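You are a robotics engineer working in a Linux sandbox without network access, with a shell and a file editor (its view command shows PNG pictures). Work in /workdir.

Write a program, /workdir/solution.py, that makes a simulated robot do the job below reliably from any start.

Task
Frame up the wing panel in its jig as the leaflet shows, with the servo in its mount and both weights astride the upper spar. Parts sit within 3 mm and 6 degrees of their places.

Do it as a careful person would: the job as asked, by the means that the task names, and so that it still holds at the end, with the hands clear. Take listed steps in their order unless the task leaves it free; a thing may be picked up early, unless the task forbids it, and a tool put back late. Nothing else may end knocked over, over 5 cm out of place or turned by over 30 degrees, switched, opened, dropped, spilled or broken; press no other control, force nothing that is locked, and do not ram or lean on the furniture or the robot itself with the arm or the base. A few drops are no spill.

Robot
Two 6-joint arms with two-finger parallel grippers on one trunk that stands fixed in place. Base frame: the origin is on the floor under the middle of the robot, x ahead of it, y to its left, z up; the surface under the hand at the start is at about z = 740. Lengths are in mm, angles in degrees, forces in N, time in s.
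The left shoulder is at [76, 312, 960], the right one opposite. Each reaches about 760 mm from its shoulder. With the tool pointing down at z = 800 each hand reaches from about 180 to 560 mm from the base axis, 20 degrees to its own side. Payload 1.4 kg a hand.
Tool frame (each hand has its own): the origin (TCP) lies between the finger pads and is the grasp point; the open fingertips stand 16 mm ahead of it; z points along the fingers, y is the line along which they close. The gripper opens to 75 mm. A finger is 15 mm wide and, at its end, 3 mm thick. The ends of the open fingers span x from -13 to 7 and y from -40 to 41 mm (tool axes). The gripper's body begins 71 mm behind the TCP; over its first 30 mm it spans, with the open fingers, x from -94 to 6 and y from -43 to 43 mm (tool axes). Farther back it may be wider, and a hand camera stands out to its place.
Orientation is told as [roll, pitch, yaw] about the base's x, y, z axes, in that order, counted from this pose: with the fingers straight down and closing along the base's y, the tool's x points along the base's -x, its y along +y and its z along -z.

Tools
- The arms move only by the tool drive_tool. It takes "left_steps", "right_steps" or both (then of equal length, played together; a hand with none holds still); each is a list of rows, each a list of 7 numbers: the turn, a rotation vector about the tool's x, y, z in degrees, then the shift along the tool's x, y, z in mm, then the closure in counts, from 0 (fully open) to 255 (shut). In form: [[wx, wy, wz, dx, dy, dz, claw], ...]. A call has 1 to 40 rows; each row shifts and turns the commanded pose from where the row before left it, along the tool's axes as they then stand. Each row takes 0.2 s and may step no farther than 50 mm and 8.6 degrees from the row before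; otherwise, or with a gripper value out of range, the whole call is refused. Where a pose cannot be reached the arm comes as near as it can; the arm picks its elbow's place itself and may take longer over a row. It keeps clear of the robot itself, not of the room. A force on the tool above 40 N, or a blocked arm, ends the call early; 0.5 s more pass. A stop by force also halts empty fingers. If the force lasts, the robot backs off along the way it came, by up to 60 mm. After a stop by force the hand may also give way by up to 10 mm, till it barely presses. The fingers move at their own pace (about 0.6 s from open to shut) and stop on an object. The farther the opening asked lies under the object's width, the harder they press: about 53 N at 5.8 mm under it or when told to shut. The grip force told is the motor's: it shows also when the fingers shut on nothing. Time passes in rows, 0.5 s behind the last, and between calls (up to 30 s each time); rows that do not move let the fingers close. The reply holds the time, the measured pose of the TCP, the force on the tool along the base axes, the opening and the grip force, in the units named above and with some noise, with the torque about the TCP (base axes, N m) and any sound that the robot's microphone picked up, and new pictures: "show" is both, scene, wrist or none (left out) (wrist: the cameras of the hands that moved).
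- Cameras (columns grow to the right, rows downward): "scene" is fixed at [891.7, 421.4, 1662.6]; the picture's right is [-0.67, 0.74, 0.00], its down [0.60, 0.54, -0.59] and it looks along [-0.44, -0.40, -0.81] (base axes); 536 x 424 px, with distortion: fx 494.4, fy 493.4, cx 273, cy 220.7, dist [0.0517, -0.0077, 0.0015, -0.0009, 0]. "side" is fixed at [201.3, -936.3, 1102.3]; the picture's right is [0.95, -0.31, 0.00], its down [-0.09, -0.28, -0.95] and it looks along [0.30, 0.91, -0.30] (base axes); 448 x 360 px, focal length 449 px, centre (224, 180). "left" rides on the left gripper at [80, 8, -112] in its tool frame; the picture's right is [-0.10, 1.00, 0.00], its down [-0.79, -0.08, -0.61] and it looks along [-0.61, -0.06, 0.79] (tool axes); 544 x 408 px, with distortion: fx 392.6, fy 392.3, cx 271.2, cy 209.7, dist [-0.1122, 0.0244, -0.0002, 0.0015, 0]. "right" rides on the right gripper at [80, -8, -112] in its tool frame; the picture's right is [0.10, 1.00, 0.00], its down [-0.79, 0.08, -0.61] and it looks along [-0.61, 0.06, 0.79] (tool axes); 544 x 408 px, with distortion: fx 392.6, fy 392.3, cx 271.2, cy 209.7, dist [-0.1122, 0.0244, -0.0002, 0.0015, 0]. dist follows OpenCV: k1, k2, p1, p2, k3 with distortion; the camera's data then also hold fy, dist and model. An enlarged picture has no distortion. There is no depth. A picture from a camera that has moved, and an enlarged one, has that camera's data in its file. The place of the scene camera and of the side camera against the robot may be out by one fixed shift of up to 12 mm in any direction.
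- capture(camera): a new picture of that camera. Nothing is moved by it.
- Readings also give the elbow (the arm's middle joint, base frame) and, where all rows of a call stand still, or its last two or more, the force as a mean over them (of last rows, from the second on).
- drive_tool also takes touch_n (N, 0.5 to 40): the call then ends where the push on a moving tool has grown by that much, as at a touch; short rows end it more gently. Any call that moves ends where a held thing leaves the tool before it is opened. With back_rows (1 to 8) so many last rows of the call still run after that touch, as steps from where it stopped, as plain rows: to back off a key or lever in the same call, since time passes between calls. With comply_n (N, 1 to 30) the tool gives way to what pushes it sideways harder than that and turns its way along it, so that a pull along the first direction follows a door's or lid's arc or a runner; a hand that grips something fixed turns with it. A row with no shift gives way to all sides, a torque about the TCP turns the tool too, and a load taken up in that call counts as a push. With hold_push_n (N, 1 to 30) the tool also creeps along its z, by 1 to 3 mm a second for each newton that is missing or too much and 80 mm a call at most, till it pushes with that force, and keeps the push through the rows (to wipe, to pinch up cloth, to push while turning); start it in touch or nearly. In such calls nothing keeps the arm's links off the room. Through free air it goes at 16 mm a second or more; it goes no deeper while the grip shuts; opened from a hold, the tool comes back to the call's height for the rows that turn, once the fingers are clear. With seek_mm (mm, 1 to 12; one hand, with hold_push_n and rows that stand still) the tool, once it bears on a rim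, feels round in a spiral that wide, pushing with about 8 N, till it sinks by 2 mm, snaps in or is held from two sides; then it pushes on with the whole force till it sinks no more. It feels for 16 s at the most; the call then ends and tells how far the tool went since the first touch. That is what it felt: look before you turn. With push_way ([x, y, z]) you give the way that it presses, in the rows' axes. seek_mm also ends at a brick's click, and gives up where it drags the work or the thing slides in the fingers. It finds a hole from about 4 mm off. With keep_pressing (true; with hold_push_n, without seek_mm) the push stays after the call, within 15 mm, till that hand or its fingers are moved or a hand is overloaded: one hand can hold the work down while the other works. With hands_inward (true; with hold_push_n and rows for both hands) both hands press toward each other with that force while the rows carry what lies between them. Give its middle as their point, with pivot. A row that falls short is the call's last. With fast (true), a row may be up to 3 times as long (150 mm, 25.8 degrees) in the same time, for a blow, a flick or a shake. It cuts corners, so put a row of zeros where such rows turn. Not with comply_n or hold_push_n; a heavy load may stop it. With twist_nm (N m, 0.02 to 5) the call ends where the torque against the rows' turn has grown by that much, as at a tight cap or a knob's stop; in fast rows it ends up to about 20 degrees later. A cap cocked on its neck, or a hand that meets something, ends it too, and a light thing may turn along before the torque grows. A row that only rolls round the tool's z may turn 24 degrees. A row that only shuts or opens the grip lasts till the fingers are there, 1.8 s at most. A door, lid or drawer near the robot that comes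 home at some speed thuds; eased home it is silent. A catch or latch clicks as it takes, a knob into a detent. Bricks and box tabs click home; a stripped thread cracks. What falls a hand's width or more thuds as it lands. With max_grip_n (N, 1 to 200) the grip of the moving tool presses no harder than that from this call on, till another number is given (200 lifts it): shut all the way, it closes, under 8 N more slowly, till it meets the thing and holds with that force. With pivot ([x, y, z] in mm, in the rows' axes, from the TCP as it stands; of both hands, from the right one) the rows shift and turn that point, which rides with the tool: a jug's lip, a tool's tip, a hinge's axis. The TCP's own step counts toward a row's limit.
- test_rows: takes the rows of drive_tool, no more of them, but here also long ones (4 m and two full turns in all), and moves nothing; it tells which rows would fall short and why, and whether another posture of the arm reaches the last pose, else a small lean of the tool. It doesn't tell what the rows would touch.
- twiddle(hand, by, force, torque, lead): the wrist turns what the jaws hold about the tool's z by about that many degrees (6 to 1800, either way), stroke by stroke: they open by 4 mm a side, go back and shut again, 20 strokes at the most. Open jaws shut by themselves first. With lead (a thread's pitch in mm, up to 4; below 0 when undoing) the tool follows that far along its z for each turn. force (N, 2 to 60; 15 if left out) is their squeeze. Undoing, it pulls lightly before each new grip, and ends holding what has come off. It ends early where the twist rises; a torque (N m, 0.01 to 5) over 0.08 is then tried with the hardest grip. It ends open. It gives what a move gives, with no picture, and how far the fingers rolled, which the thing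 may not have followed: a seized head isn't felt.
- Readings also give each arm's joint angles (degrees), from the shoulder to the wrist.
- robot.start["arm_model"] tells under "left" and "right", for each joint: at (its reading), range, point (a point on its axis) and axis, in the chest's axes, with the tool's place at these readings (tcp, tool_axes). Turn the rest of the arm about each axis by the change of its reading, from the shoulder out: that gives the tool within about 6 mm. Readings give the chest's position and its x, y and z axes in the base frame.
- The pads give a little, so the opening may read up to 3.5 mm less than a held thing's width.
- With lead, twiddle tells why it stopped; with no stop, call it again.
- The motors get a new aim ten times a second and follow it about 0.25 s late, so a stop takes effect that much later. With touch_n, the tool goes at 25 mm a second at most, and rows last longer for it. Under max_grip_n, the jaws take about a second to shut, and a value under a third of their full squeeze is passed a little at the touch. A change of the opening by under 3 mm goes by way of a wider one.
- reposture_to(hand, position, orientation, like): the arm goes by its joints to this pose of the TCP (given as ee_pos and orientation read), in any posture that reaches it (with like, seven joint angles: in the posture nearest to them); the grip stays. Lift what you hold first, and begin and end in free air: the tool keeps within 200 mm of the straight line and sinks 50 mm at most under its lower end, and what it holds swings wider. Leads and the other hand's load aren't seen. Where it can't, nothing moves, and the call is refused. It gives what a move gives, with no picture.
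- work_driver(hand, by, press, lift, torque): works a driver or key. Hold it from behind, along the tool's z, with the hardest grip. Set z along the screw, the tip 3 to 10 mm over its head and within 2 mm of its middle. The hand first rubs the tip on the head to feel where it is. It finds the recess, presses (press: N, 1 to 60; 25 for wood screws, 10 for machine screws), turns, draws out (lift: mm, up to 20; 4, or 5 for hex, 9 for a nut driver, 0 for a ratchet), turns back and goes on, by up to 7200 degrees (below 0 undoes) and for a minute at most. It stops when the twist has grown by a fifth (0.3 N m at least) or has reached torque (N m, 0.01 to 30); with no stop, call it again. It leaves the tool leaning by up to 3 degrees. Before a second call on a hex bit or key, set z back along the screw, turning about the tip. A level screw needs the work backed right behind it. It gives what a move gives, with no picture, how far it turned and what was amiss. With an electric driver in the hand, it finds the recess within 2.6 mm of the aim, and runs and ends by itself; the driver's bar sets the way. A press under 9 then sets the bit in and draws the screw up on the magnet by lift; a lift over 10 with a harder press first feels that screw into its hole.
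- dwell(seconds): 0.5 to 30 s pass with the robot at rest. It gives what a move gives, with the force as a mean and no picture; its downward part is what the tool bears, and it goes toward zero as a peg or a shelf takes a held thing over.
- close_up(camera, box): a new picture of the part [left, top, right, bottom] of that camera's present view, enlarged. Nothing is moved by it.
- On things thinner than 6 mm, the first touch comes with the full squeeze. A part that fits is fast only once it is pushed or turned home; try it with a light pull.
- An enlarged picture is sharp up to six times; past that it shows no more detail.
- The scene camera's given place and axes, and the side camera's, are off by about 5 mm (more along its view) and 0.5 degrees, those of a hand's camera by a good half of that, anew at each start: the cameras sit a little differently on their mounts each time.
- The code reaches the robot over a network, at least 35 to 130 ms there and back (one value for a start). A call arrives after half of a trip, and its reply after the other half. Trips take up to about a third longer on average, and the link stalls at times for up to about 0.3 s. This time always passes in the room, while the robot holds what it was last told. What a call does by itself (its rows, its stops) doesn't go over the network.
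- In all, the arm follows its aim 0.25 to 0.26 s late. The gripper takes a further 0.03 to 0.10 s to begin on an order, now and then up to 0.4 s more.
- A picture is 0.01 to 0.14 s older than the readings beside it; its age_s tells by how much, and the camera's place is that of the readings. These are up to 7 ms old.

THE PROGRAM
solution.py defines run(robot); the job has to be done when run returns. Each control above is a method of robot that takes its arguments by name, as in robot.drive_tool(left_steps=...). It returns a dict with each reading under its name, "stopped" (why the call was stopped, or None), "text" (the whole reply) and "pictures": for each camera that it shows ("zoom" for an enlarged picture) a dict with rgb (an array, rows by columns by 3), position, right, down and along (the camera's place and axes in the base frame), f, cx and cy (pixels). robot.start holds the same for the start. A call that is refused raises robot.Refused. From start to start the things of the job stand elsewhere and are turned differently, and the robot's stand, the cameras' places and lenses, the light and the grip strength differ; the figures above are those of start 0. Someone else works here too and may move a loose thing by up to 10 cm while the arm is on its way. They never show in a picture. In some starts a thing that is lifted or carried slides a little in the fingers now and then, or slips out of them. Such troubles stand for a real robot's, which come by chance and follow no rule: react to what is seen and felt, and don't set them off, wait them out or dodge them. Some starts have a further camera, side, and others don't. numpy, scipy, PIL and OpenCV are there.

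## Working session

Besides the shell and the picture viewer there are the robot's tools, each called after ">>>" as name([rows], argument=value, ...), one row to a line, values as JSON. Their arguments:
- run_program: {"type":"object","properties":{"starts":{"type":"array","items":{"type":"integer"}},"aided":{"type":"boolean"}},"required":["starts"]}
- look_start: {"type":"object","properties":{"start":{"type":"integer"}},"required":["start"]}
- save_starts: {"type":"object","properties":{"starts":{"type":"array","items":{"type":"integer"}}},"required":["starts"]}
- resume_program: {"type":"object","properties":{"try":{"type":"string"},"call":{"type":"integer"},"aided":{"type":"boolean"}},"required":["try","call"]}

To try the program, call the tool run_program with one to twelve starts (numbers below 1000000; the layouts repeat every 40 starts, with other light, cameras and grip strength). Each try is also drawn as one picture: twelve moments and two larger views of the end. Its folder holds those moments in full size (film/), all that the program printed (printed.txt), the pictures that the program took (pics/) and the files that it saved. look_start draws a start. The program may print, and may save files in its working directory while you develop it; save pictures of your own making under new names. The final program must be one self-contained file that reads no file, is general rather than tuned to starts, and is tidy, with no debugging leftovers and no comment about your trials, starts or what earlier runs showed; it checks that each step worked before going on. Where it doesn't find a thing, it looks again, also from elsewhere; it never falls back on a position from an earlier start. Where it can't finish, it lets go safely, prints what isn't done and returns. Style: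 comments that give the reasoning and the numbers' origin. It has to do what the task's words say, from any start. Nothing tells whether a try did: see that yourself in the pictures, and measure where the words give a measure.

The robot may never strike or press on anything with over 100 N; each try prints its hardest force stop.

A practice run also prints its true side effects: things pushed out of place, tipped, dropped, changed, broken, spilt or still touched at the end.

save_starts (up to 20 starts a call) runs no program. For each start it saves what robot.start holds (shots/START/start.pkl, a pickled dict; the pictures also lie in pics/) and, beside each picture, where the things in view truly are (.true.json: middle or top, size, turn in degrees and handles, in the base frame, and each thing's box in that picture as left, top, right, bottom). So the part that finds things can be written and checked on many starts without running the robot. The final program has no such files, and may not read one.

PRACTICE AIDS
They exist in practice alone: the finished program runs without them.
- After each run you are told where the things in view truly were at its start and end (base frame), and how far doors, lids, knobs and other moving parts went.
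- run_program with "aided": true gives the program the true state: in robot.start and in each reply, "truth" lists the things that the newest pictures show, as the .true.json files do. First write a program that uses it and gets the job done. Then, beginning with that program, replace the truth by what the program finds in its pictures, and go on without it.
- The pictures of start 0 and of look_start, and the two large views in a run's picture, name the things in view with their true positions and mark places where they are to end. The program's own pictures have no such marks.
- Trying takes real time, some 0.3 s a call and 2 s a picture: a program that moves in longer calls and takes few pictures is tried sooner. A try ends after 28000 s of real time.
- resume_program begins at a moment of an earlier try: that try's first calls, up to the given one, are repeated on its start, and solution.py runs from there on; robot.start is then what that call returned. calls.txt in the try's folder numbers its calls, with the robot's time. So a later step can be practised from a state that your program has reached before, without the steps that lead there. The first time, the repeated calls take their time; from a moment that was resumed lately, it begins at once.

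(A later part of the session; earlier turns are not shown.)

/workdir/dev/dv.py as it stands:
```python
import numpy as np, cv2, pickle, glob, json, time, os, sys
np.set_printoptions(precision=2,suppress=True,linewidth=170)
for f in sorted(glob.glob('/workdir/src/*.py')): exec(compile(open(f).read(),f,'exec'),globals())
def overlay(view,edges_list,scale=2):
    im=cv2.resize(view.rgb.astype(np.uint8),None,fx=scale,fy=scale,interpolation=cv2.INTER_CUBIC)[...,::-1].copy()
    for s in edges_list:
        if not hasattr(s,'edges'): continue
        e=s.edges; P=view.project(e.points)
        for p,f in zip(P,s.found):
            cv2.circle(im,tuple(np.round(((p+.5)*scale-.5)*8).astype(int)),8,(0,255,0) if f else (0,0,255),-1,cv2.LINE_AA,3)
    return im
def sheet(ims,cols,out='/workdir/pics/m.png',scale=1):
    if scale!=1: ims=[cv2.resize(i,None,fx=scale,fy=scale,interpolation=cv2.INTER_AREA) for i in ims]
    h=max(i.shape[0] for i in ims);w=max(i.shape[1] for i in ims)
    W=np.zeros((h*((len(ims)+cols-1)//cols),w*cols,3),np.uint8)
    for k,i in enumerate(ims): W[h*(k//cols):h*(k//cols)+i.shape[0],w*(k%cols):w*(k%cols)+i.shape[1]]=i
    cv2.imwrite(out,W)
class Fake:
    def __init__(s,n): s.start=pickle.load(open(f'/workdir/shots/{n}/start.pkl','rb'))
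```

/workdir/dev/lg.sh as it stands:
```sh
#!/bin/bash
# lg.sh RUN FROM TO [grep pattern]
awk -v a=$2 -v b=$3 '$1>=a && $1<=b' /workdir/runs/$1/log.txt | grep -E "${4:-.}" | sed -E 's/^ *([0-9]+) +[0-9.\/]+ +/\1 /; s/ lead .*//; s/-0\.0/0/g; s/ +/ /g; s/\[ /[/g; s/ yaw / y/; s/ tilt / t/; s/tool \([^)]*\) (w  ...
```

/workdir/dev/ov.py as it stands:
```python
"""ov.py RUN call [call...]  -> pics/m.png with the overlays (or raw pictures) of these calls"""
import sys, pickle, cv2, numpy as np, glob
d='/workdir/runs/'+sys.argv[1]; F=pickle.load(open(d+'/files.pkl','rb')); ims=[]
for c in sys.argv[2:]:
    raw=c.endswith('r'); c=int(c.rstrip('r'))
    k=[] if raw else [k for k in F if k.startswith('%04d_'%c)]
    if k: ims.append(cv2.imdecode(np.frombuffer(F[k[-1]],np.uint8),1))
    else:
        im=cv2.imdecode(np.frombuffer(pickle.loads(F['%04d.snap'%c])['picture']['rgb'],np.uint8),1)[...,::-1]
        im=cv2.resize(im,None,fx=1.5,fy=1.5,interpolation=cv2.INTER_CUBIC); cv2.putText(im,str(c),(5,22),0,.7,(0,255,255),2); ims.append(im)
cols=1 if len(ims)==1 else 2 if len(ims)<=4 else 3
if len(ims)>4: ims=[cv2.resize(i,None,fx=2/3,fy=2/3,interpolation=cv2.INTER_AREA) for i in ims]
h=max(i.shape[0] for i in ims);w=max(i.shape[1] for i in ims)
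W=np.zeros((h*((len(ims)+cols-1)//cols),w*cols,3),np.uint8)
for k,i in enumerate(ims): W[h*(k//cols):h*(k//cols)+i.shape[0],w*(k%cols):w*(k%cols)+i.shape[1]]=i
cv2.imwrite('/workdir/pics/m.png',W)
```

View /workdir/pics/m1.png

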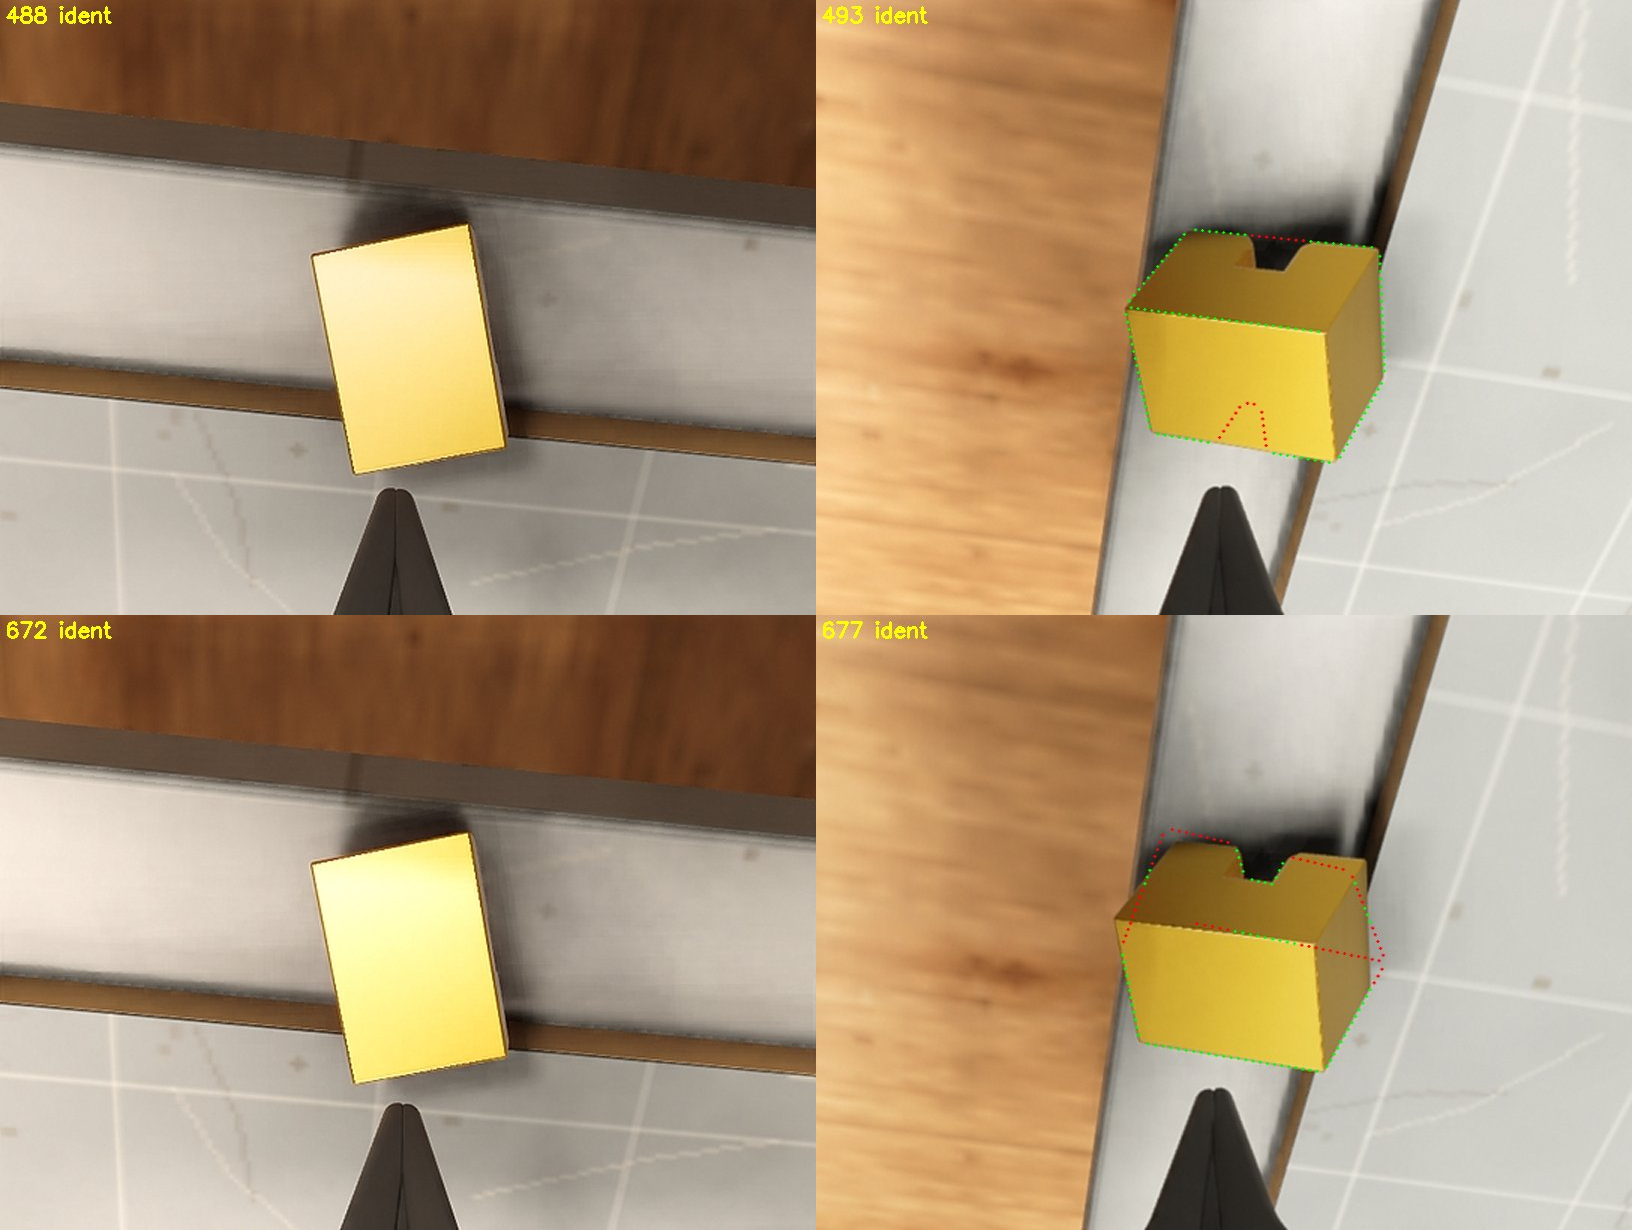

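View /workdir/pics/m2.png

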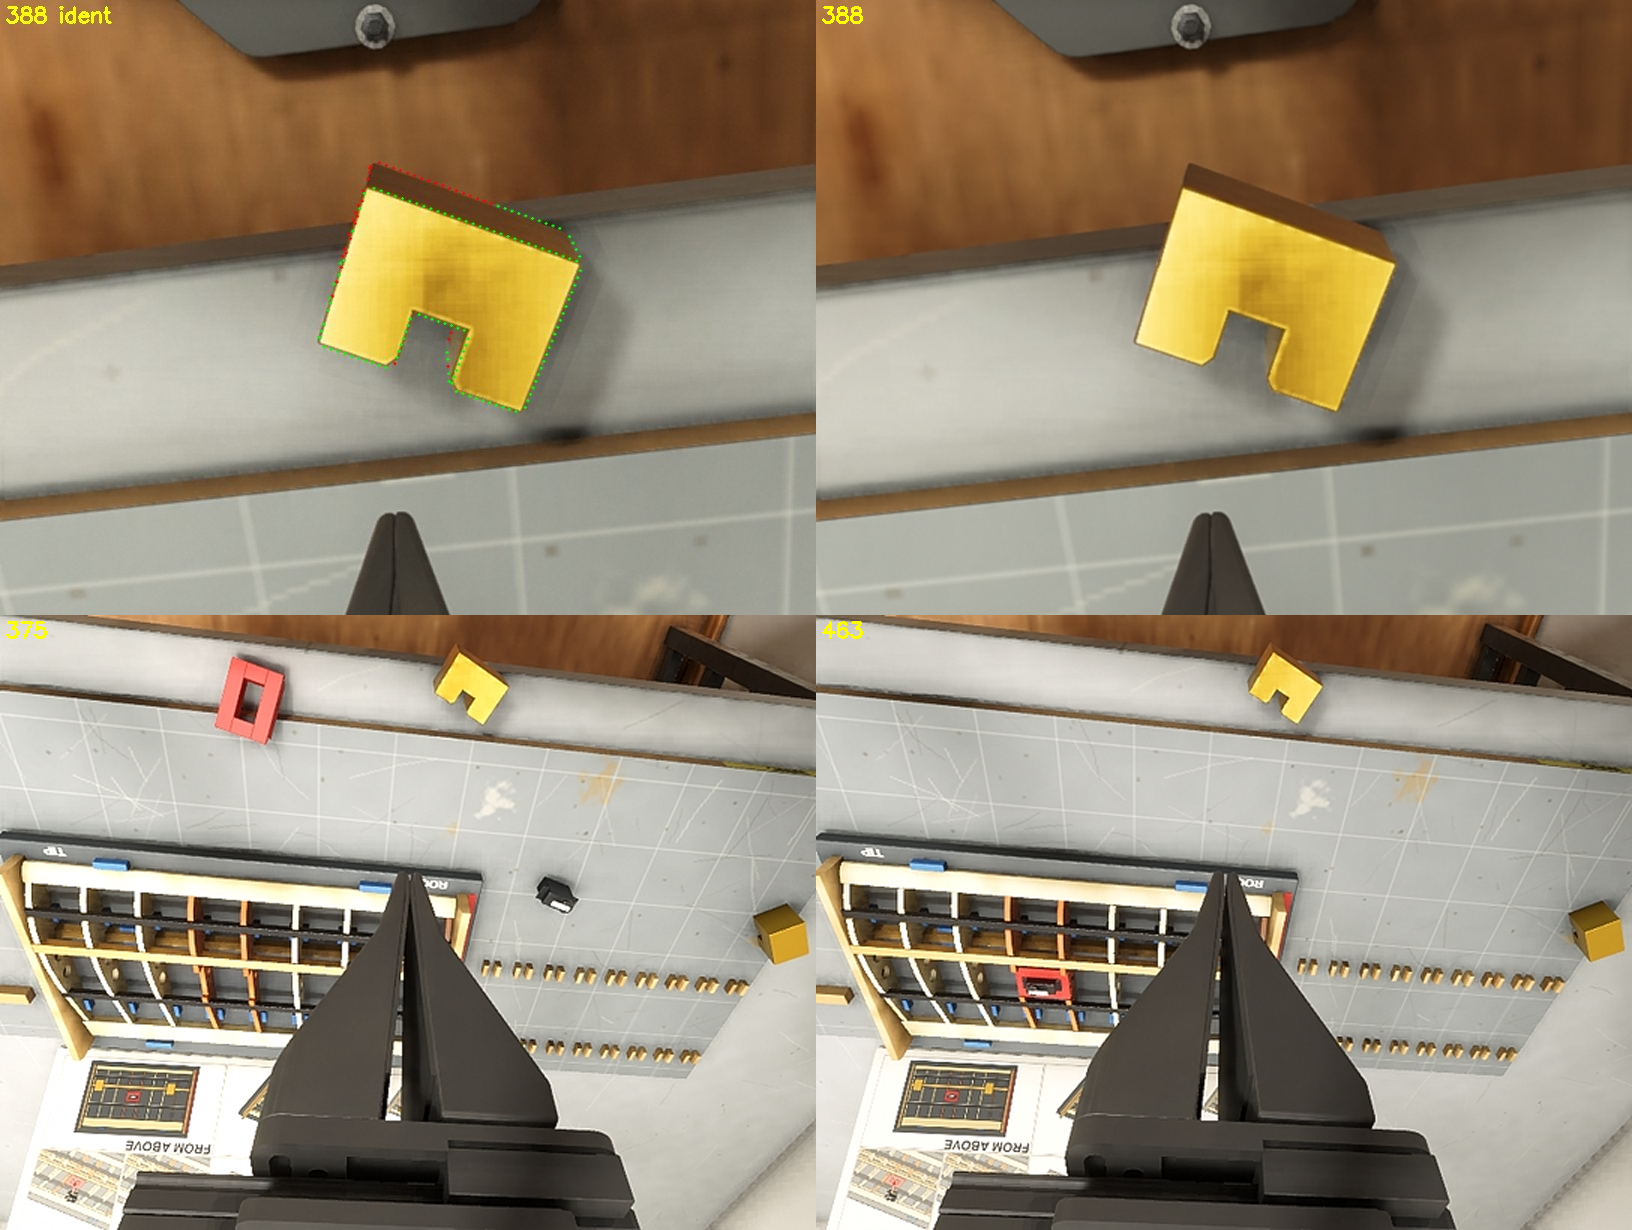

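View /workdir/pics/m.png

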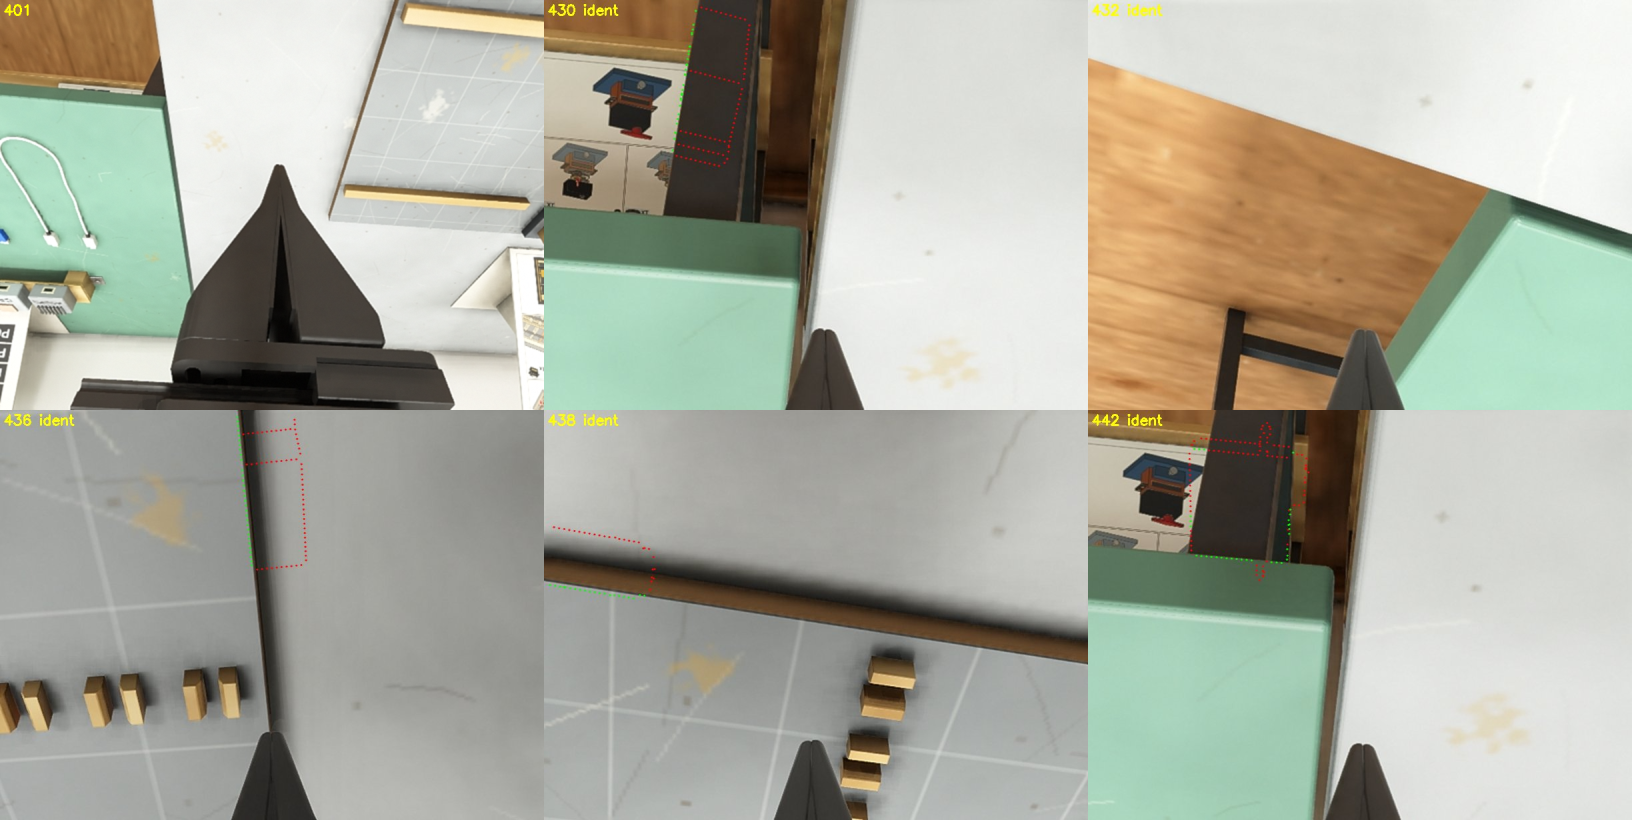

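```bash
cd /workdir; dev/lg.sh 026_start50 370 402 'identify|PLAN|PRINT|leads|FIND|look' | cut -c1-260 | head -40; grep -E '^ *(38|39)[0-9] .*leads' runs/026_start50/log.txt | tail -1 | cut -c1-900; cat dev/why.py; cat dev/tident.py
```

```text
374 look r 0.93 201 [-0.4 0.3 -0.1]
375 look l 0.84 395 [0. 0. 0.]
378 look l 0.83 412 [0. 0. -0.]
378 FIND
381 look r 0.89 307 [-0.4 -0.7 0.3]
381 leads [('red', [-193.0, 306.0], 175), ('dark', [-191.0, -76.0], 153), ('brass', [-80.0, 261.0], 1412)]
384 look r 0.97 586 [1.1 -0.4 0.1]
386 look l 0.87 245 [1.7 0.1 -0. ]
386 leads [('red', [-193.0, 306.0], 175), ('dark', [-191.0, -76.0], 153), ('brass', [-80.0, 261.0], 1412), ('red', [-193.0, 304.0], 86), ('brass', [-81.0, 256.0], 1390)]
388 look l 0.93 737 [0.8 -0.1 0.7]
391 look r 0.95 434 [-0.2 -0.4 1.3]
391 leads [('red', [-193.0, 306.0], 175), ('dark', [-191.0, -76.0], 153), ('brass', [-80.0, 261.0], 1412), ('red', [-193.0, 304.0], 86), ('brass', [-81.0, 256.0], 1390)]
393 look r 0.97 327 [0.8 0.5 0.2]
393 leads [('red', [-193.0, 306.0], 175), ('dark', [-191.0, -76.0], 153), ('brass', [-80.0, 261.0], 1412), ('red', [-193.0, 304.0], 86), ('brass', [-81.0, 256.0], 1390), ('dark', [-184.0, -7
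395 look r 0.97 584 [1. -0.2 0.2]
397 look l 0.86 226 [1.9 0.4 0.3]
397 leads [('red', [-193.0, 306.0], 175), ('dark', [-191.0, -76.0], 153), ('brass', [-80.0, 261.0], 1412), ('red', [-193.0, 304.0], 86), ('brass', [-81.0, 256.0], 1390), ('dark', [-184.0, -7
399 look l 0.94 758 [0.7 -0. 0.5]
401 look r 1.00 204 [0.1 0.6 -0.2]
401 leads [('red', [-193.0, 306.0], 175), ('dark', [-191.0, -76.0], 153), ('brass', [-80.0, 261.0], 1412), ('red', [-193.0, 304.0], 86), ('brass', [-81.0, 256.0], 1390), ('dark', [-184.0, -7
 397  834.7/1940   leads [('red', [-193.0, 306.0], 175), ('dark', [-191.0, -76.0], 153), ('brass', [-80.0, 261.0], 1412), ('red', [-193.0, 304.0], 86), ('brass', [-81.0, 256.0], 1390), ('dark', [-184.0, -79.0], 351), ('dark', [-32.0, 443.0], 1003), ('dark', [-92.0, 637.0], 216), ('brass', [-81.0, 262.0], 912)]
import sys; sys.path.insert(0,'/workdir/dev')
from tplan import *
def why(x,y,kind,T):
    j=world(x,y); j.things=j.things[:15]; th=Thing(kind,T); j.things.append(th)
    s=Station(j.relief(T[:3,3],th),kind,Place(T,11,False))
    up=[g for g in kind.grasps if s.upright(g)]; room=[g for g in up if s.room(g)[0]<99]
    print(kind.name,(x,y),'upright',len(up),'room',len(room))
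    stops=[Station(j.relief(p.T[:3,3],th),kind,p) for p in j.stopovers(th)]
    for g in [g for g in room if j.left.headroom(T@g.tool,-np.inf)>=-15 and j.left.ease(T@g.tool)>0][:40]:
        tool=T@g.tool; e=Rotation.from_matrix(tool[:3,:3]@TOOL_DOWN).as_euler('xyz',degrees=True)
        print('   w',g.width,e.round(),'tip',(g.tool@FINGERTIP)[:3,3],'lean %.0f'%(180-tilt(g.tool)),'head %.0f'%j.left.headroom(tool,-np.inf),[ '%.0f'%a.ease(tool) for a in j.arms],s.room(g),'stop up',stops[0].upright(g),stops[0].room(g))
why(417,-110,MOUNT,at(-206,301,-17.8,-34,0,85))
exec(open('/workdir/dev/rl.py').read())
import re
ims=[]
for run in sys.argv[1:]:
    extra=[]
    if ':' in run: run,c,k=run.split(':'); todo=[(int(c),[n for n in KINDS if n.startswith(k)][0])]
    else: todo=[(int(m[1]),m[2]) for l in open('/workdir/runs/%s/log.txt'%run) for m in [re.match(r' *(\d+) .* identify (.*?) (True|False|margin)',l)] if m]
    for c,name in todo:
        job,shot=snap(run,c); shot.sees_jig=job.learn_from_jig(shot); th=Thing(KINDS[name]); job.things.append(th); t=time.time()
        near=shot.ground(np.array([shot.view.width/2,shot.view.height*(.5 if shot.view.f>450 else .26)]),MAT_Z)
        T,m=job.identify(shot,th,near); th.T=T; s=max(Dev.tracks or [Sighting(None,None)],key=Sighting.merit)
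        print(run,c,name,fmt(T),'margin %.2f'%m,'%.2f %d'%(s.share,s.count),truth_of(th),'%.1fs'%(time.time()-t))
        im=overlay(shot.view,[s],1); cv2.putText(im,'%d'%c,(5,22),0,.7,(0,255,255),2); ims.append(im)
sheet(ims[:16],4,scale=.75)
```

```bash
cd /workdir; python3 dev/ov.py 026_start50 381r 386r 391r 393r; grep -E '^ *(4[0-9][0-9]|5[0-9][0-9]) .*(identify|FIND|PRINT)' runs/026_start50/log.txt | cut -c1-150 | sed -n '1,60p' | tail -32; cat dev/tplan.py
```

```text
 489 1119.7/2374   identify servo margin 0.00 0.63 50 None 
 491 1127.9/2385   identify servo margin 0.00 0.36 27 None 
 498 1153.6/2421   identify servo margin 0.00 0.40 42 None 
 500 1160.8/2431   identify servo margin 0.00 0.31 22 None 
 506 1173.9/2451   identify servo margin 0.00 0.35 39 None 
 508 1181.0/2461   identify servo margin 0.00 0.00 0 None 
 512 1189.2/2473   identify servo margin 0.00 0.32 33 None 
 514 1196.2/2482   identify servo margin 0.00 0.00 0 None 
 525 1226.3/2537   identify servo margin 0.00 0.00 0 None 
 527 1232.2/2548   identify servo margin 0.00 0.34 20 None 
 533 1248.8/2573   identify servo margin 0.00 0.32 52 None 
 535 1254.6/2583   identify servo margin 0.00 0.08 6 None 
 543 1278.7/2617   identify servo margin 0.00 0.00 0 None 
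 545 1284.9/2627   identify servo margin 0.00 0.00 0 None 
 547 1290.9/2634   identify servo margin 0.00 0.00 0 None 
 549 1296.9/2641   identify servo margin 0.00 0.00 0 None 
 553 1305.8/2652   identify servo margin 0.00 0.37 38 None 
 555 1312.8/2663   identify servo margin 0.00 0.28 20 None 
 557 1321.6/2671   identify servo margin 0.00 0.00 0 None 
 559 1327.6/2677   identify servo margin 0.00 0.00 0 None 
 561 1333.6/2684   identify servo margin 0.00 0.27 24 None 
 563 1340.8/2761   identify servo margin 0.00 0.00 0 None 
 565 1348.0/2772   identify servo margin 0.00 0.56 54 None 
 567 1355.7/2780   identify servo margin 0.00 0.33 19 None 
 569 1365.1/2790   identify servo margin 0.00 0.00 0 None 
 571 1372.0/2800   identify servo margin 0.00 0.56 36 None 
 575 1389.5/2817   identify servo margin 0.00 0.00 0 None 
 577 1395.5/2826   identify servo margin 0.00 0.82 14 None 
 582 1416.5/2849   identify servo margin 0.00 0.35 34 None 
 584 1423.5/2858   identify servo margin 0.00 0.36 28 None 
 584 1423.5/2858 PRINT the servo was not found
 585 1430.3/2864 PRINT Not done: servo mount, servo, weight by the root, weight by the tip
import sys; sys.path.insert(0,'/workdir/dev')
from dv import *
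order=[BALSA_RIB,ORANGE_RIB,BROWN_RIB,BALSA_RIB,BALSA_RIB,ORANGE_RIB,BALSA_RIB,BROWN_RIB,BALSA_RIB]
def world(x,y):
    j=Job(Fake(0)); j.calibration.jig=at(x,y,766); j.calibration.state[:]=0
    j.things=[Thing(k,at(35,yy,-14)) for k,yy in zip(order,RACK_SLOTS)]+[Thing(k,at(-35,yy,-2,yaw=90)) for k,yy in zip((SPRUCE_SPAR,CARBON_SPAR,SPRUCE_SPAR,CARBON_SPAR,LEADING_EDGE,TRAILING_EDGE),LANES)]
    j.things+=[Thing(MOUNT,at(-180,90,-14,yaw=50)),Thing(SERVO,at(-200,-100,-20,pitch=-90,yaw=10)),Thing(WEIGHT,at(-185,265,-14,yaw=30)),Thing(WEIGHT,at(-26,491,-26,yaw=100))]
    return j
def describe(m):
    t=m.grasp.tool@FINGERTIP; R=(m.place.T@m.grasp.tool)[:3,:3]@TOOL_DOWN; e=Rotation.from_matrix(R).as_euler('xyz',degrees=True)
    return '%s(%.0f,%.0f,%.1f)p%.0f y%.0f c%.1f%s'%(m.arm.side[0].upper(),*t[:3,3],e[1],e[2],m.cost,'' if m.final else '>%.0f,%.0f'%(m.place.T[0,3],m.place.T[1,3])+('T' if m.place.tipped is not None else ''))
if __name__=='__main__':
  for x,y in eval(sys.argv[1]):
    j=world(x,y); t0=time.time(); out=[]
    for name,kind,place in STEPS:
        th=min([t for t in j.things if t.kind is kind and not t.placed],key=lambda t:np.linalg.norm(t.T[:3,3]-place.T[:3,3])); o=[]
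        for k in range(3):
            m=j.plan(th,ON_TAILS if kind is TRAILING_EDGE else place)
            if m.grasp is None: o.append('FAIL'); break
            m.final=any(gap(m.place.T,w.T)[0]<.1 for w in (ON_TAILS if kind is TRAILING_EDGE else place).ways(kind)); o.append(describe(m)); th.T=m.place.T if m.place.tipped is None else m.place.tipped
            if m.final: break
        th.T=place.T; th.placed=True; out.append(name.replace(' rib in slot','')[:9]+':'+' '.join(o))
    print((x,y),round(time.time()-t0),'s',' | '.join(out))
```

View /workdir/pics/m.png

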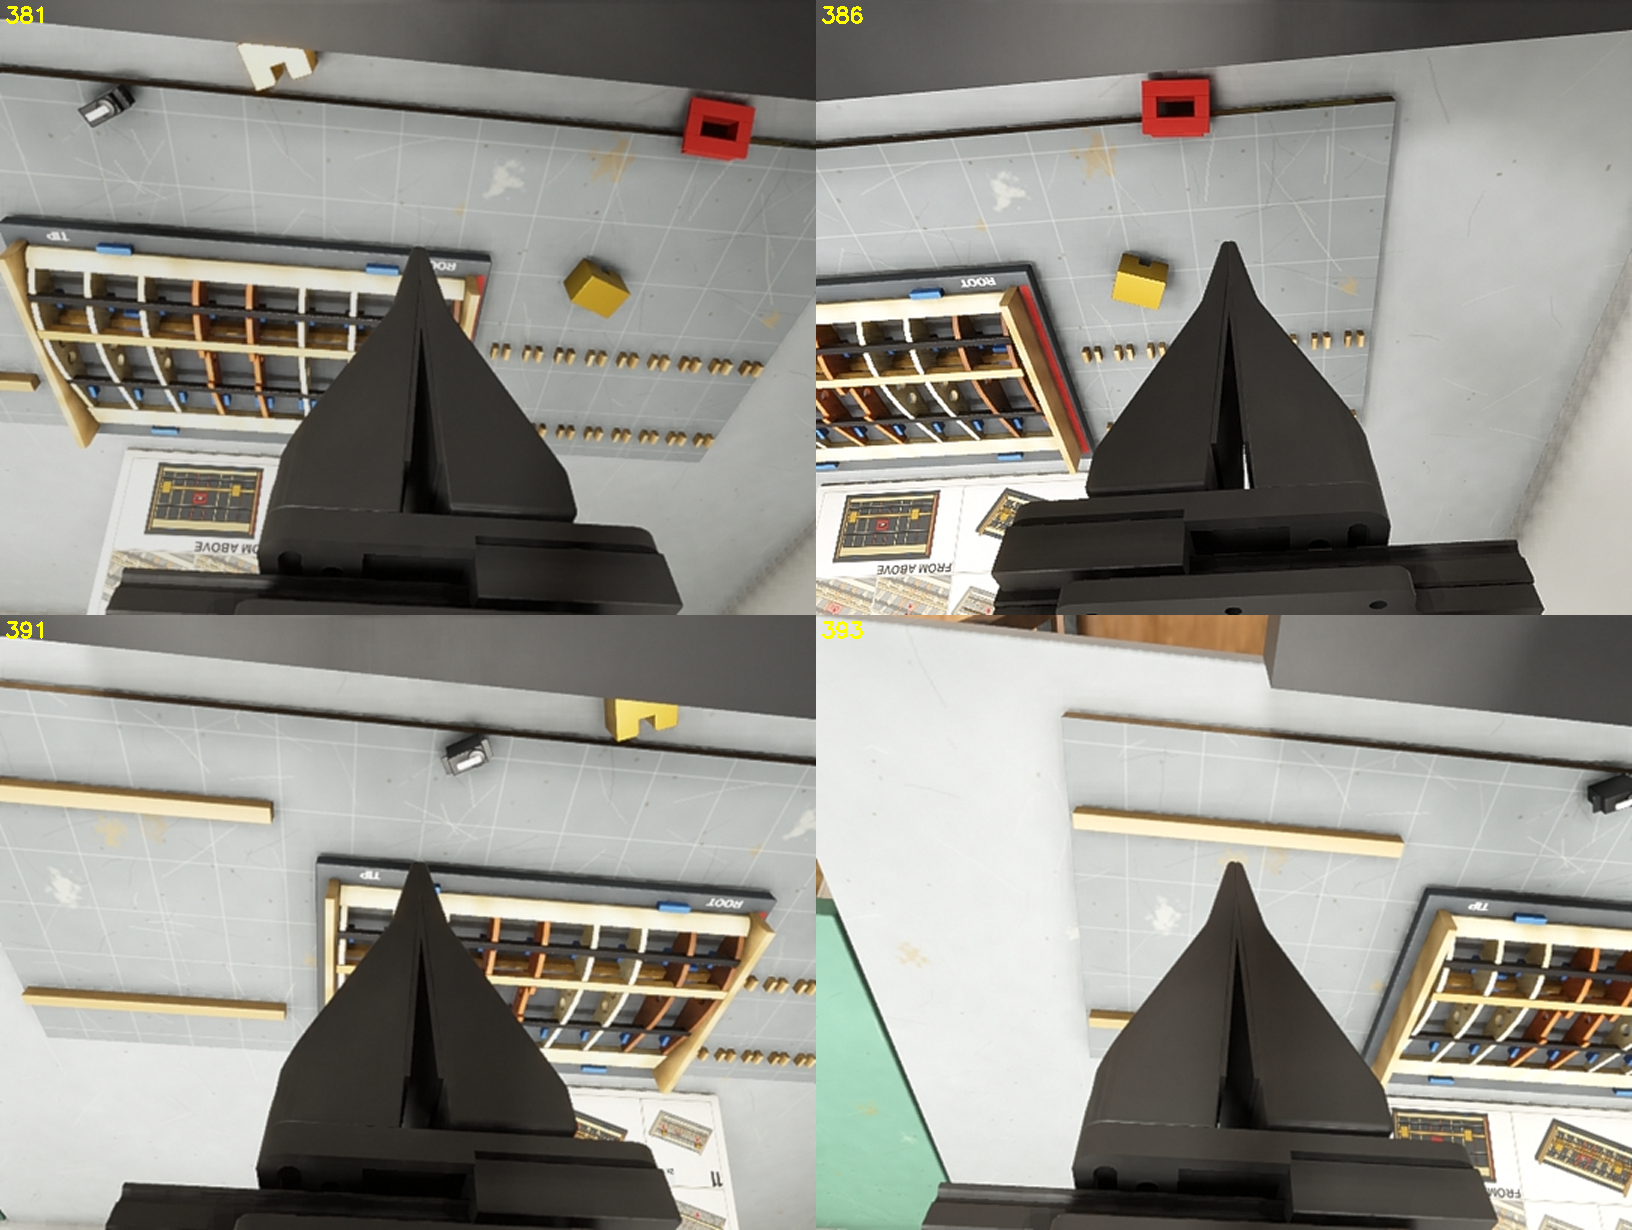

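```bash
cd /workdir; grep -E '^ *(42[5-9]|4[3-9][0-9]|5[0-9][0-9]) .*(look)' runs/026_start50/log.txt | sed -E 's/^ *([0-9]+) .*look (.) jig ([A-Za-z]+).*tool /\1 \2 \3 /' | cut -c1-70 | head -40 | column -c 200; python3 dev/ov.py 026_start50 463 465 461 459
```

```text
bash: column: command not found
```

View /workdir/pics/m.png

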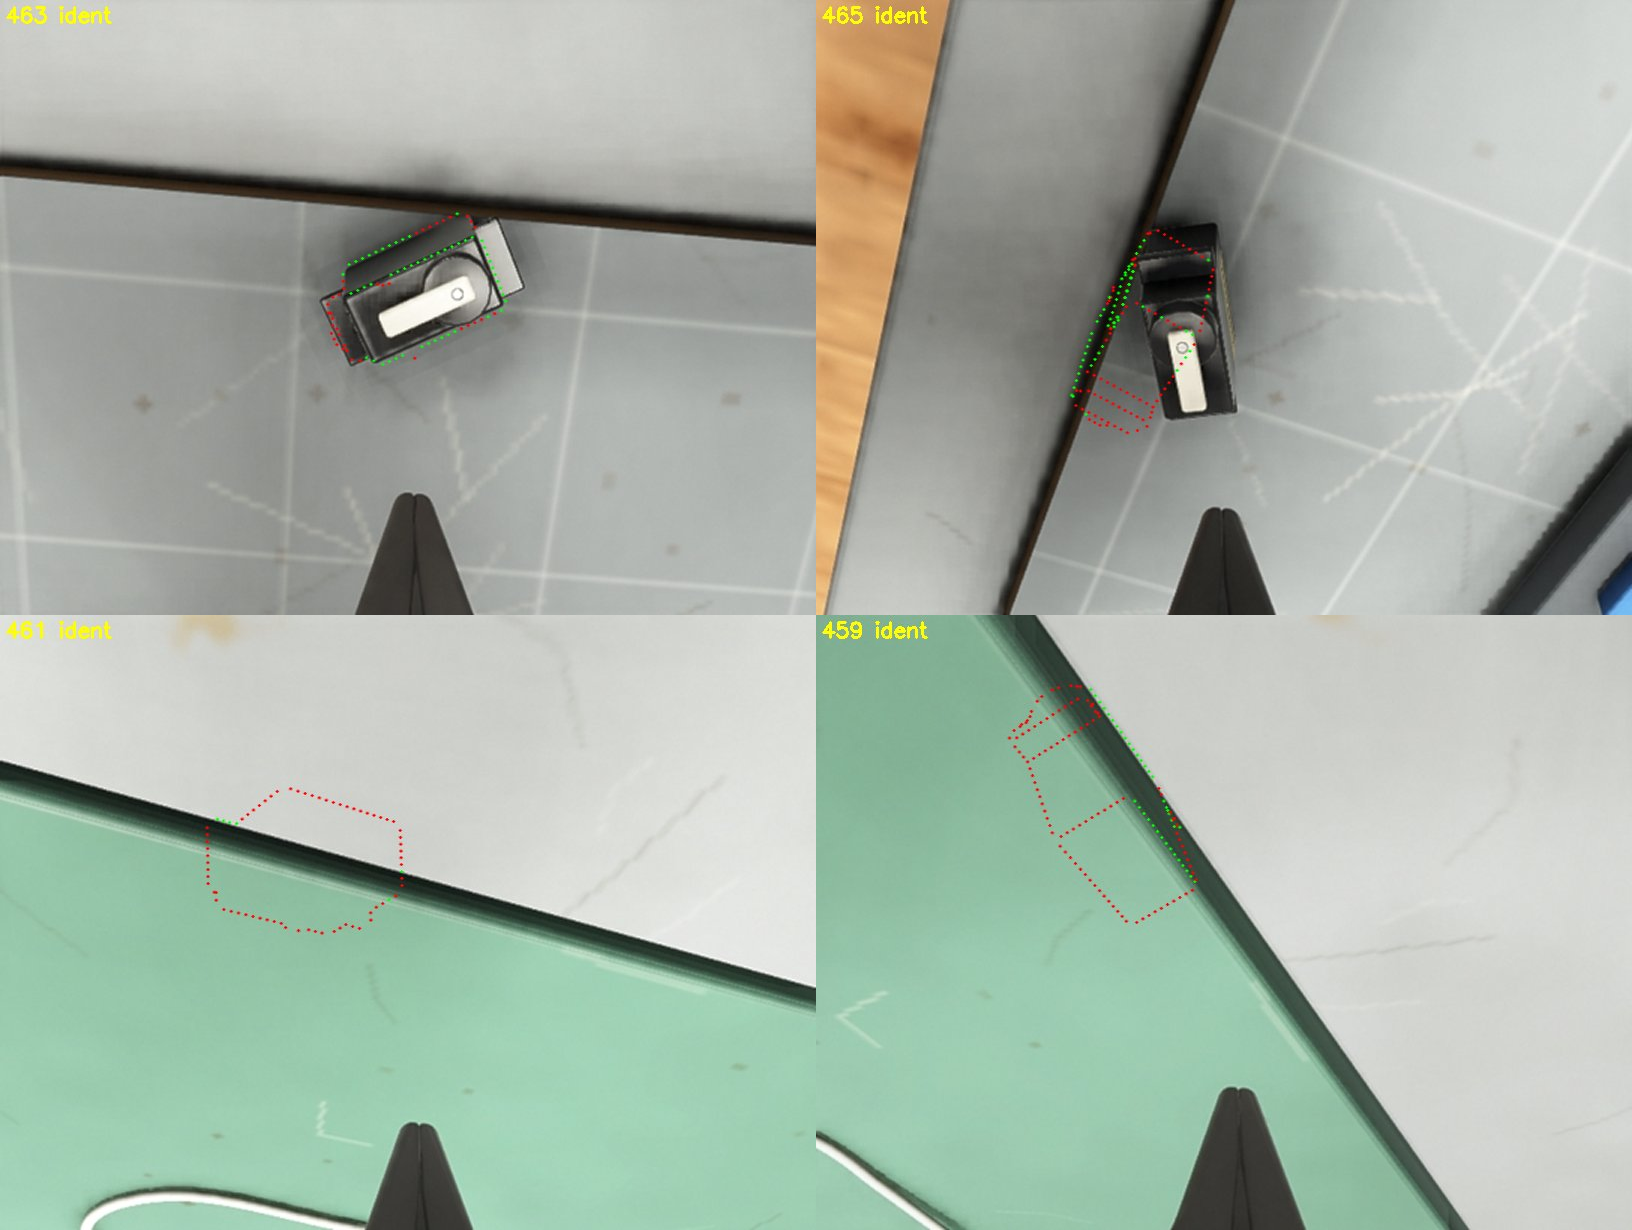

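```bash
cd /workdir; dev/lg.sh 026_start42 480 900 'identify|PLAN|PRINT|FIND|TEXT|load|PICK|is_home|NUDGE|locate' | sed -E 's/TRUE.*//' | cut -c1-150 | head -120
```

```text
480 identify weight margin 0.44 0.98 159 (-188.2 269.6 -14.2|-0.2 0 27.3) 
480 PLAN mount right tip [0. 0.2 6. ] from (-173.3 91.7 7.5|-0.3 -9.8 142.3) to (5.0 -23.1 31.5|0.0 -10.0 90.0) cost 4.1 final T open 48 37
480 PICK
485 locate r mount T 0.90 107 [95|96] (-179.9 96.5 -13.3|0.7 -0.3 52.5) 
487 locate r mount T 0.83 97 [77|77] (-179.2 95.7 -12.7|0.5 -0.1 52.3) 
490 load own T 0.94 85 (6.1 -19.7 38.7|-0.5 -0.6 0.5) slid [0. -0.4 0.3] 
491 load side False 1.00 12 [12|12] (6.1 -19.7 38.7|-0.5 -0.6 0.5) slid [0. 0. 0.] 
493 load own T 0.88 80 (5.7 -19.0 22.9|-0.1 0.0 -0.1) slid [-0.3 -0.4 0.3] 
495 load own T 0.70 64 (6.7 -19.4 13.1|0.1 -0.6 0.0) slid [-0.2 -0.4 0.3] 
496 load side T 0.89 24 [21|13] (6.7 -19.2 13.7|-0.2 -0.6 0.0) slid [0.2 -0.4 -0.5] 
496 is_home -> T
499 locate l mount T 0.78 53 [38|29] (5.3 -18.7 10.0|-0.1 0.3 -0.4) 
499 PLAN servo right tip [0.7 0. 17.2] from (-216.5 -101.3 -3.6|1.1 20.4 -3.7) to (-150.0 -14.7 8.3|0.0 20.0 90.0) cost 5.5 final False open 48 48
499 PICK
502 locate r servo T 0.55 42 [-3|8] (-204.7 -99.2 -11.3|18.0 -81.0 -19.1) 
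504 locate r servo T 0.43 29 [-10|-13] (-203.1 -100.3 -10.8|25.9 -79.6 -28.5) 
508 load own False 0.00 0 (-149.7 -3.3 37.0|20.9 -89.9 69.0) slid [0. 0. 0.] 
509 load side False 0.02 1 [-18|-18] (-149.7 -3.3 37.0|21.0 -89.9 68.9) slid [0. -0. 0.] 
509 PRINT the servo is not seen in the fingers
509 PRINT the servo has left the fingers
510 FIND
513 locate r servo False 0.00 0 [-0|-0] (-150.0 -1.6 -8.0|90.0 -90.0 0.0) 
531 identify servo margin 0.00 0.00 0 None 
533 identify servo margin 0.00 0.44 36 None 
535 identify servo margin 0.00 0.00 0 None 
537 identify servo margin 0.00 0.42 48 None 
544 identify servo margin 0.00 0.54 56 None 
546 identify servo margin 0.00 0.27 34 None 
553 identify servo margin 0.00 0.00 0 None 
555 identify servo margin 0.00 0.00 0 None 
559 identify servo margin 0.00 0.00 0 None 
561 identify servo margin 0.00 0.00 0 None 
565 identify servo margin 0.00 0.48 69 None 
567 identify servo margin 0.00 0.33 30 None 
575 identify servo margin 0.00 0.45 32 None 
577 identify servo margin 0.00 0.00 0 None 
584 identify servo margin 0.00 0.33 32 None 
586 identify servo margin 0.00 0.30 24 None 
592 identify servo margin 0.00 0.34 32 None 
594 identify servo margin 0.00 0.00 0 None 
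596 identify servo margin 0.00 0.34 20 None 
598 identify servo margin 0.00 0.41 43 None 
600 identify servo margin 0.00 0.58 50 None 
602 identify servo margin 0.96 0.75 96 (-203.9 -101.6 -19.9|61.7 -88.7 -66.0) 
602 PLAN servo right tip [0.7 0. 17.2] from (-216.8 -100.9 -3.5|1.2 20.6 -3.9) to (-150.0 -14.7 8.3|0.0 20.0 90.0) cost 5.5 final False open 48 48
602 PICK
604 locate r servo T 0.67 44 [-2|22] (-205.3 -99.7 -10.3|-13.4 -80.4 11.5) 
606 locate r servo T 0.43 29 [-9|-7] (-202.9 -101.8 -8.0|-23.6 -81.5 21.8) 
608 locate r servo False 0.35 24 [-21|-22] (-202.9 -101.8 -8.0|-23.6 -81.5 21.8) 
608 PRINT the servo is not where it was
609 FIND
611 locate r servo False 0.56 50 [-30|11] (-202.9 -101.8 -8.0|-23.6 -81.5 21.8) 
613 PRINT no hand can look at [-286. -101. -14.]
629 identify servo margin 0.00 0.57 64 None 
631 identify servo margin 0.00 0.44 47 None 
635 identify servo margin 0.00 0.00 0 None 
637 identify servo margin 0.00 0.00 0 None 
639 identify servo margin 0.00 0.00 0 None 
641 identify servo margin 0.00 0.80 35 None 
648 identify servo margin 0.00 0.00 0 None 
650 identify servo margin 0.00 0.62 50 None 
658 identify servo margin 0.00 0.42 30 None 
660 identify servo margin 0.00 0.00 0 None 
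669 identify servo margin 0.00 0.46 74 None 
671 identify servo margin 0.00 0.36 20 None 
677 identify servo margin 0.00 0.34 33 None 
679 identify servo margin 0.00 0.00 0 None 
686 identify servo margin 0.00 0.42 63 None 
688 identify servo margin 0.00 0.51 35 None 
692 identify servo margin 0.00 0.38 28 None 
694 identify servo margin 0.00 0.36 32 None 
696 identify servo margin 0.00 0.64 86 None 
698 identify servo margin 0.75 0.72 92 (-203.8 -101.9 -19.8|60.1 -88.7 -64.3) 
698 PLAN servo right tip [0.7 0. 17.2] from (-216.7 -101.2 -3.4|1.2 20.6 -3.8) to (-150.0 -14.7 8.3|0.0 20.0 90.0) cost 5.5 final False open 48 48
698 PICK
700 locate r servo T 0.72 49 [2|30] (-205.4 -99.0 -10.3|2.6 -81.1 -3.5) 
702 locate r servo T 0.37 26 [-18|-14] (-203.0 -99.6 -9.9|1.0 -81.4 -4.3) 
704 locate r servo T 0.40 27 [-14|-5] (-203.1 -100.4 -10.4|2.3 -80.7 -7.4) 
708 load own False 0.05 2 (-149.1 -1.9 36.9|-113.5 -90.0 -156.5) slid [0. 0. 0.] 
709 load side False 0.42 20 [-18|-8] (-149.1 -1.9 36.9|-113.2 -90.0 -156.7) slid [0. 0. 0.] 
709 PRINT the servo is not seen in the fingers
709 PRINT the servo has left the fingers
710 FIND
713 locate r servo False 0.00 0 [-0|-0] (-150.0 -1.6 -8.0|90.0 -90.0 0.0) 
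731 identify servo margin 0.00 0.00 0 None 
733 identify servo margin 0.00 0.00 0 None 
735 identify servo margin 0.00 0.00 0 None 
737 identify servo margin 0.00 0.00 0 None 
744 identify servo margin 0.00 0.54 62 None 
746 identify servo margin 0.00 0.33 46 None 
753 identify servo margin 0.00 0.00 0 None 
755 identify servo margin 0.00 0.59 47 None 
759 identify servo margin 0.00 0.00 0 None 
761 identify servo margin 0.00 0.00 0 None 
765 identify servo margin 0.00 0.34 33 None 
767 identify servo margin 0.00 0.25 19 None 
775 identify servo margin 0.00 0.33 33 None 
777 identify servo margin 0.00 0.00 0 None 
784 identify servo margin 0.00 0.33 33 None 
786 identify servo margin 0.00 0.34 21 None 
792 identify servo margin 0.00 0.48 33 None 
794 identify servo margin 0.00 0.00 0 None 
796 identify servo margin 0.00 0.39 30 None 
798 identify servo margin 0.00 0.31 33 None 
800 identify servo margin 0.00 0.61 71 None 
802 identify servo margin 0.66 0.68 85 (-203.9 -101.6 -19.8|92.9 -88.9 -96.8) 
802 PLAN servo right tip [0.7 0. 17.2] from (-217.1 -101.0 -3.5|1.2 19.9 -3.4) to (-150.0 -14.7 8.3|0.0 20.0 90.0) cost 5.5 final False open 48 48
802 PICK
804 locate r servo T 0.58 30 [8|6] (-202.5 -100.1 -19.4|136.8 -88.6 -141.6) 
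806 locate r servo T 0.55 38 [7|14] (-202.4 -100.6 -19.7|-105.3 -89.3 100.3) 
810 load own T 0.85 56 (-150.0 -3.3 36.1|6.8 -89.7 83.4) slid [0.2 0.1 0.3] 
811 load side T 0.80 45 [34|34] (-150.0 -2.2 36.5|3.0 -89.3 87.2) slid [0.4 -0.8 -0.9] 
813 load own T 0.73 49 (-152.2 -3.3 -0.7|-69.0 -89.5 159.2) slid [0.7 -0.1 0.6] 
818 locate l servo T 0.94 83 [78|58] (-149.6 -1.8 -8.0|6.1 -89.6 83.9) 
818 PLAN servo right tip [3.4 0. 15.2] from (-149.6 -30.2 4.7|0.1 -49.6 89.9) to (-150.0 -117.5 14.5|0.0 40.0 -90.0) cost 5.2 final False open 48 48
818 PICK
820 locate r servo T 0.96 74 [71|66] (-148.2 -4.1 -7.7|-128.1 -89.2 -141.9) 
822 locate r servo T 1.00 82 [82|71] (-148.9 -1.2 -7.7|-117.0 -89.1 -153.6) 
824 PRINT the fingers did not close on the servo
825 PLAN servo right tip [1.3 0. 13.8] from (-149.3 -26.5 4.8|-1.0 -40.4 90.0) to (-150.0 -113.6 15.5|0.0 33.0 -90.0) cost 5.7 final False open 48 48
```

```bash
cd /workdir; python3 dev/ov.py 026_start42 502 504 602 606 806 822
```

```text
(no output)
```

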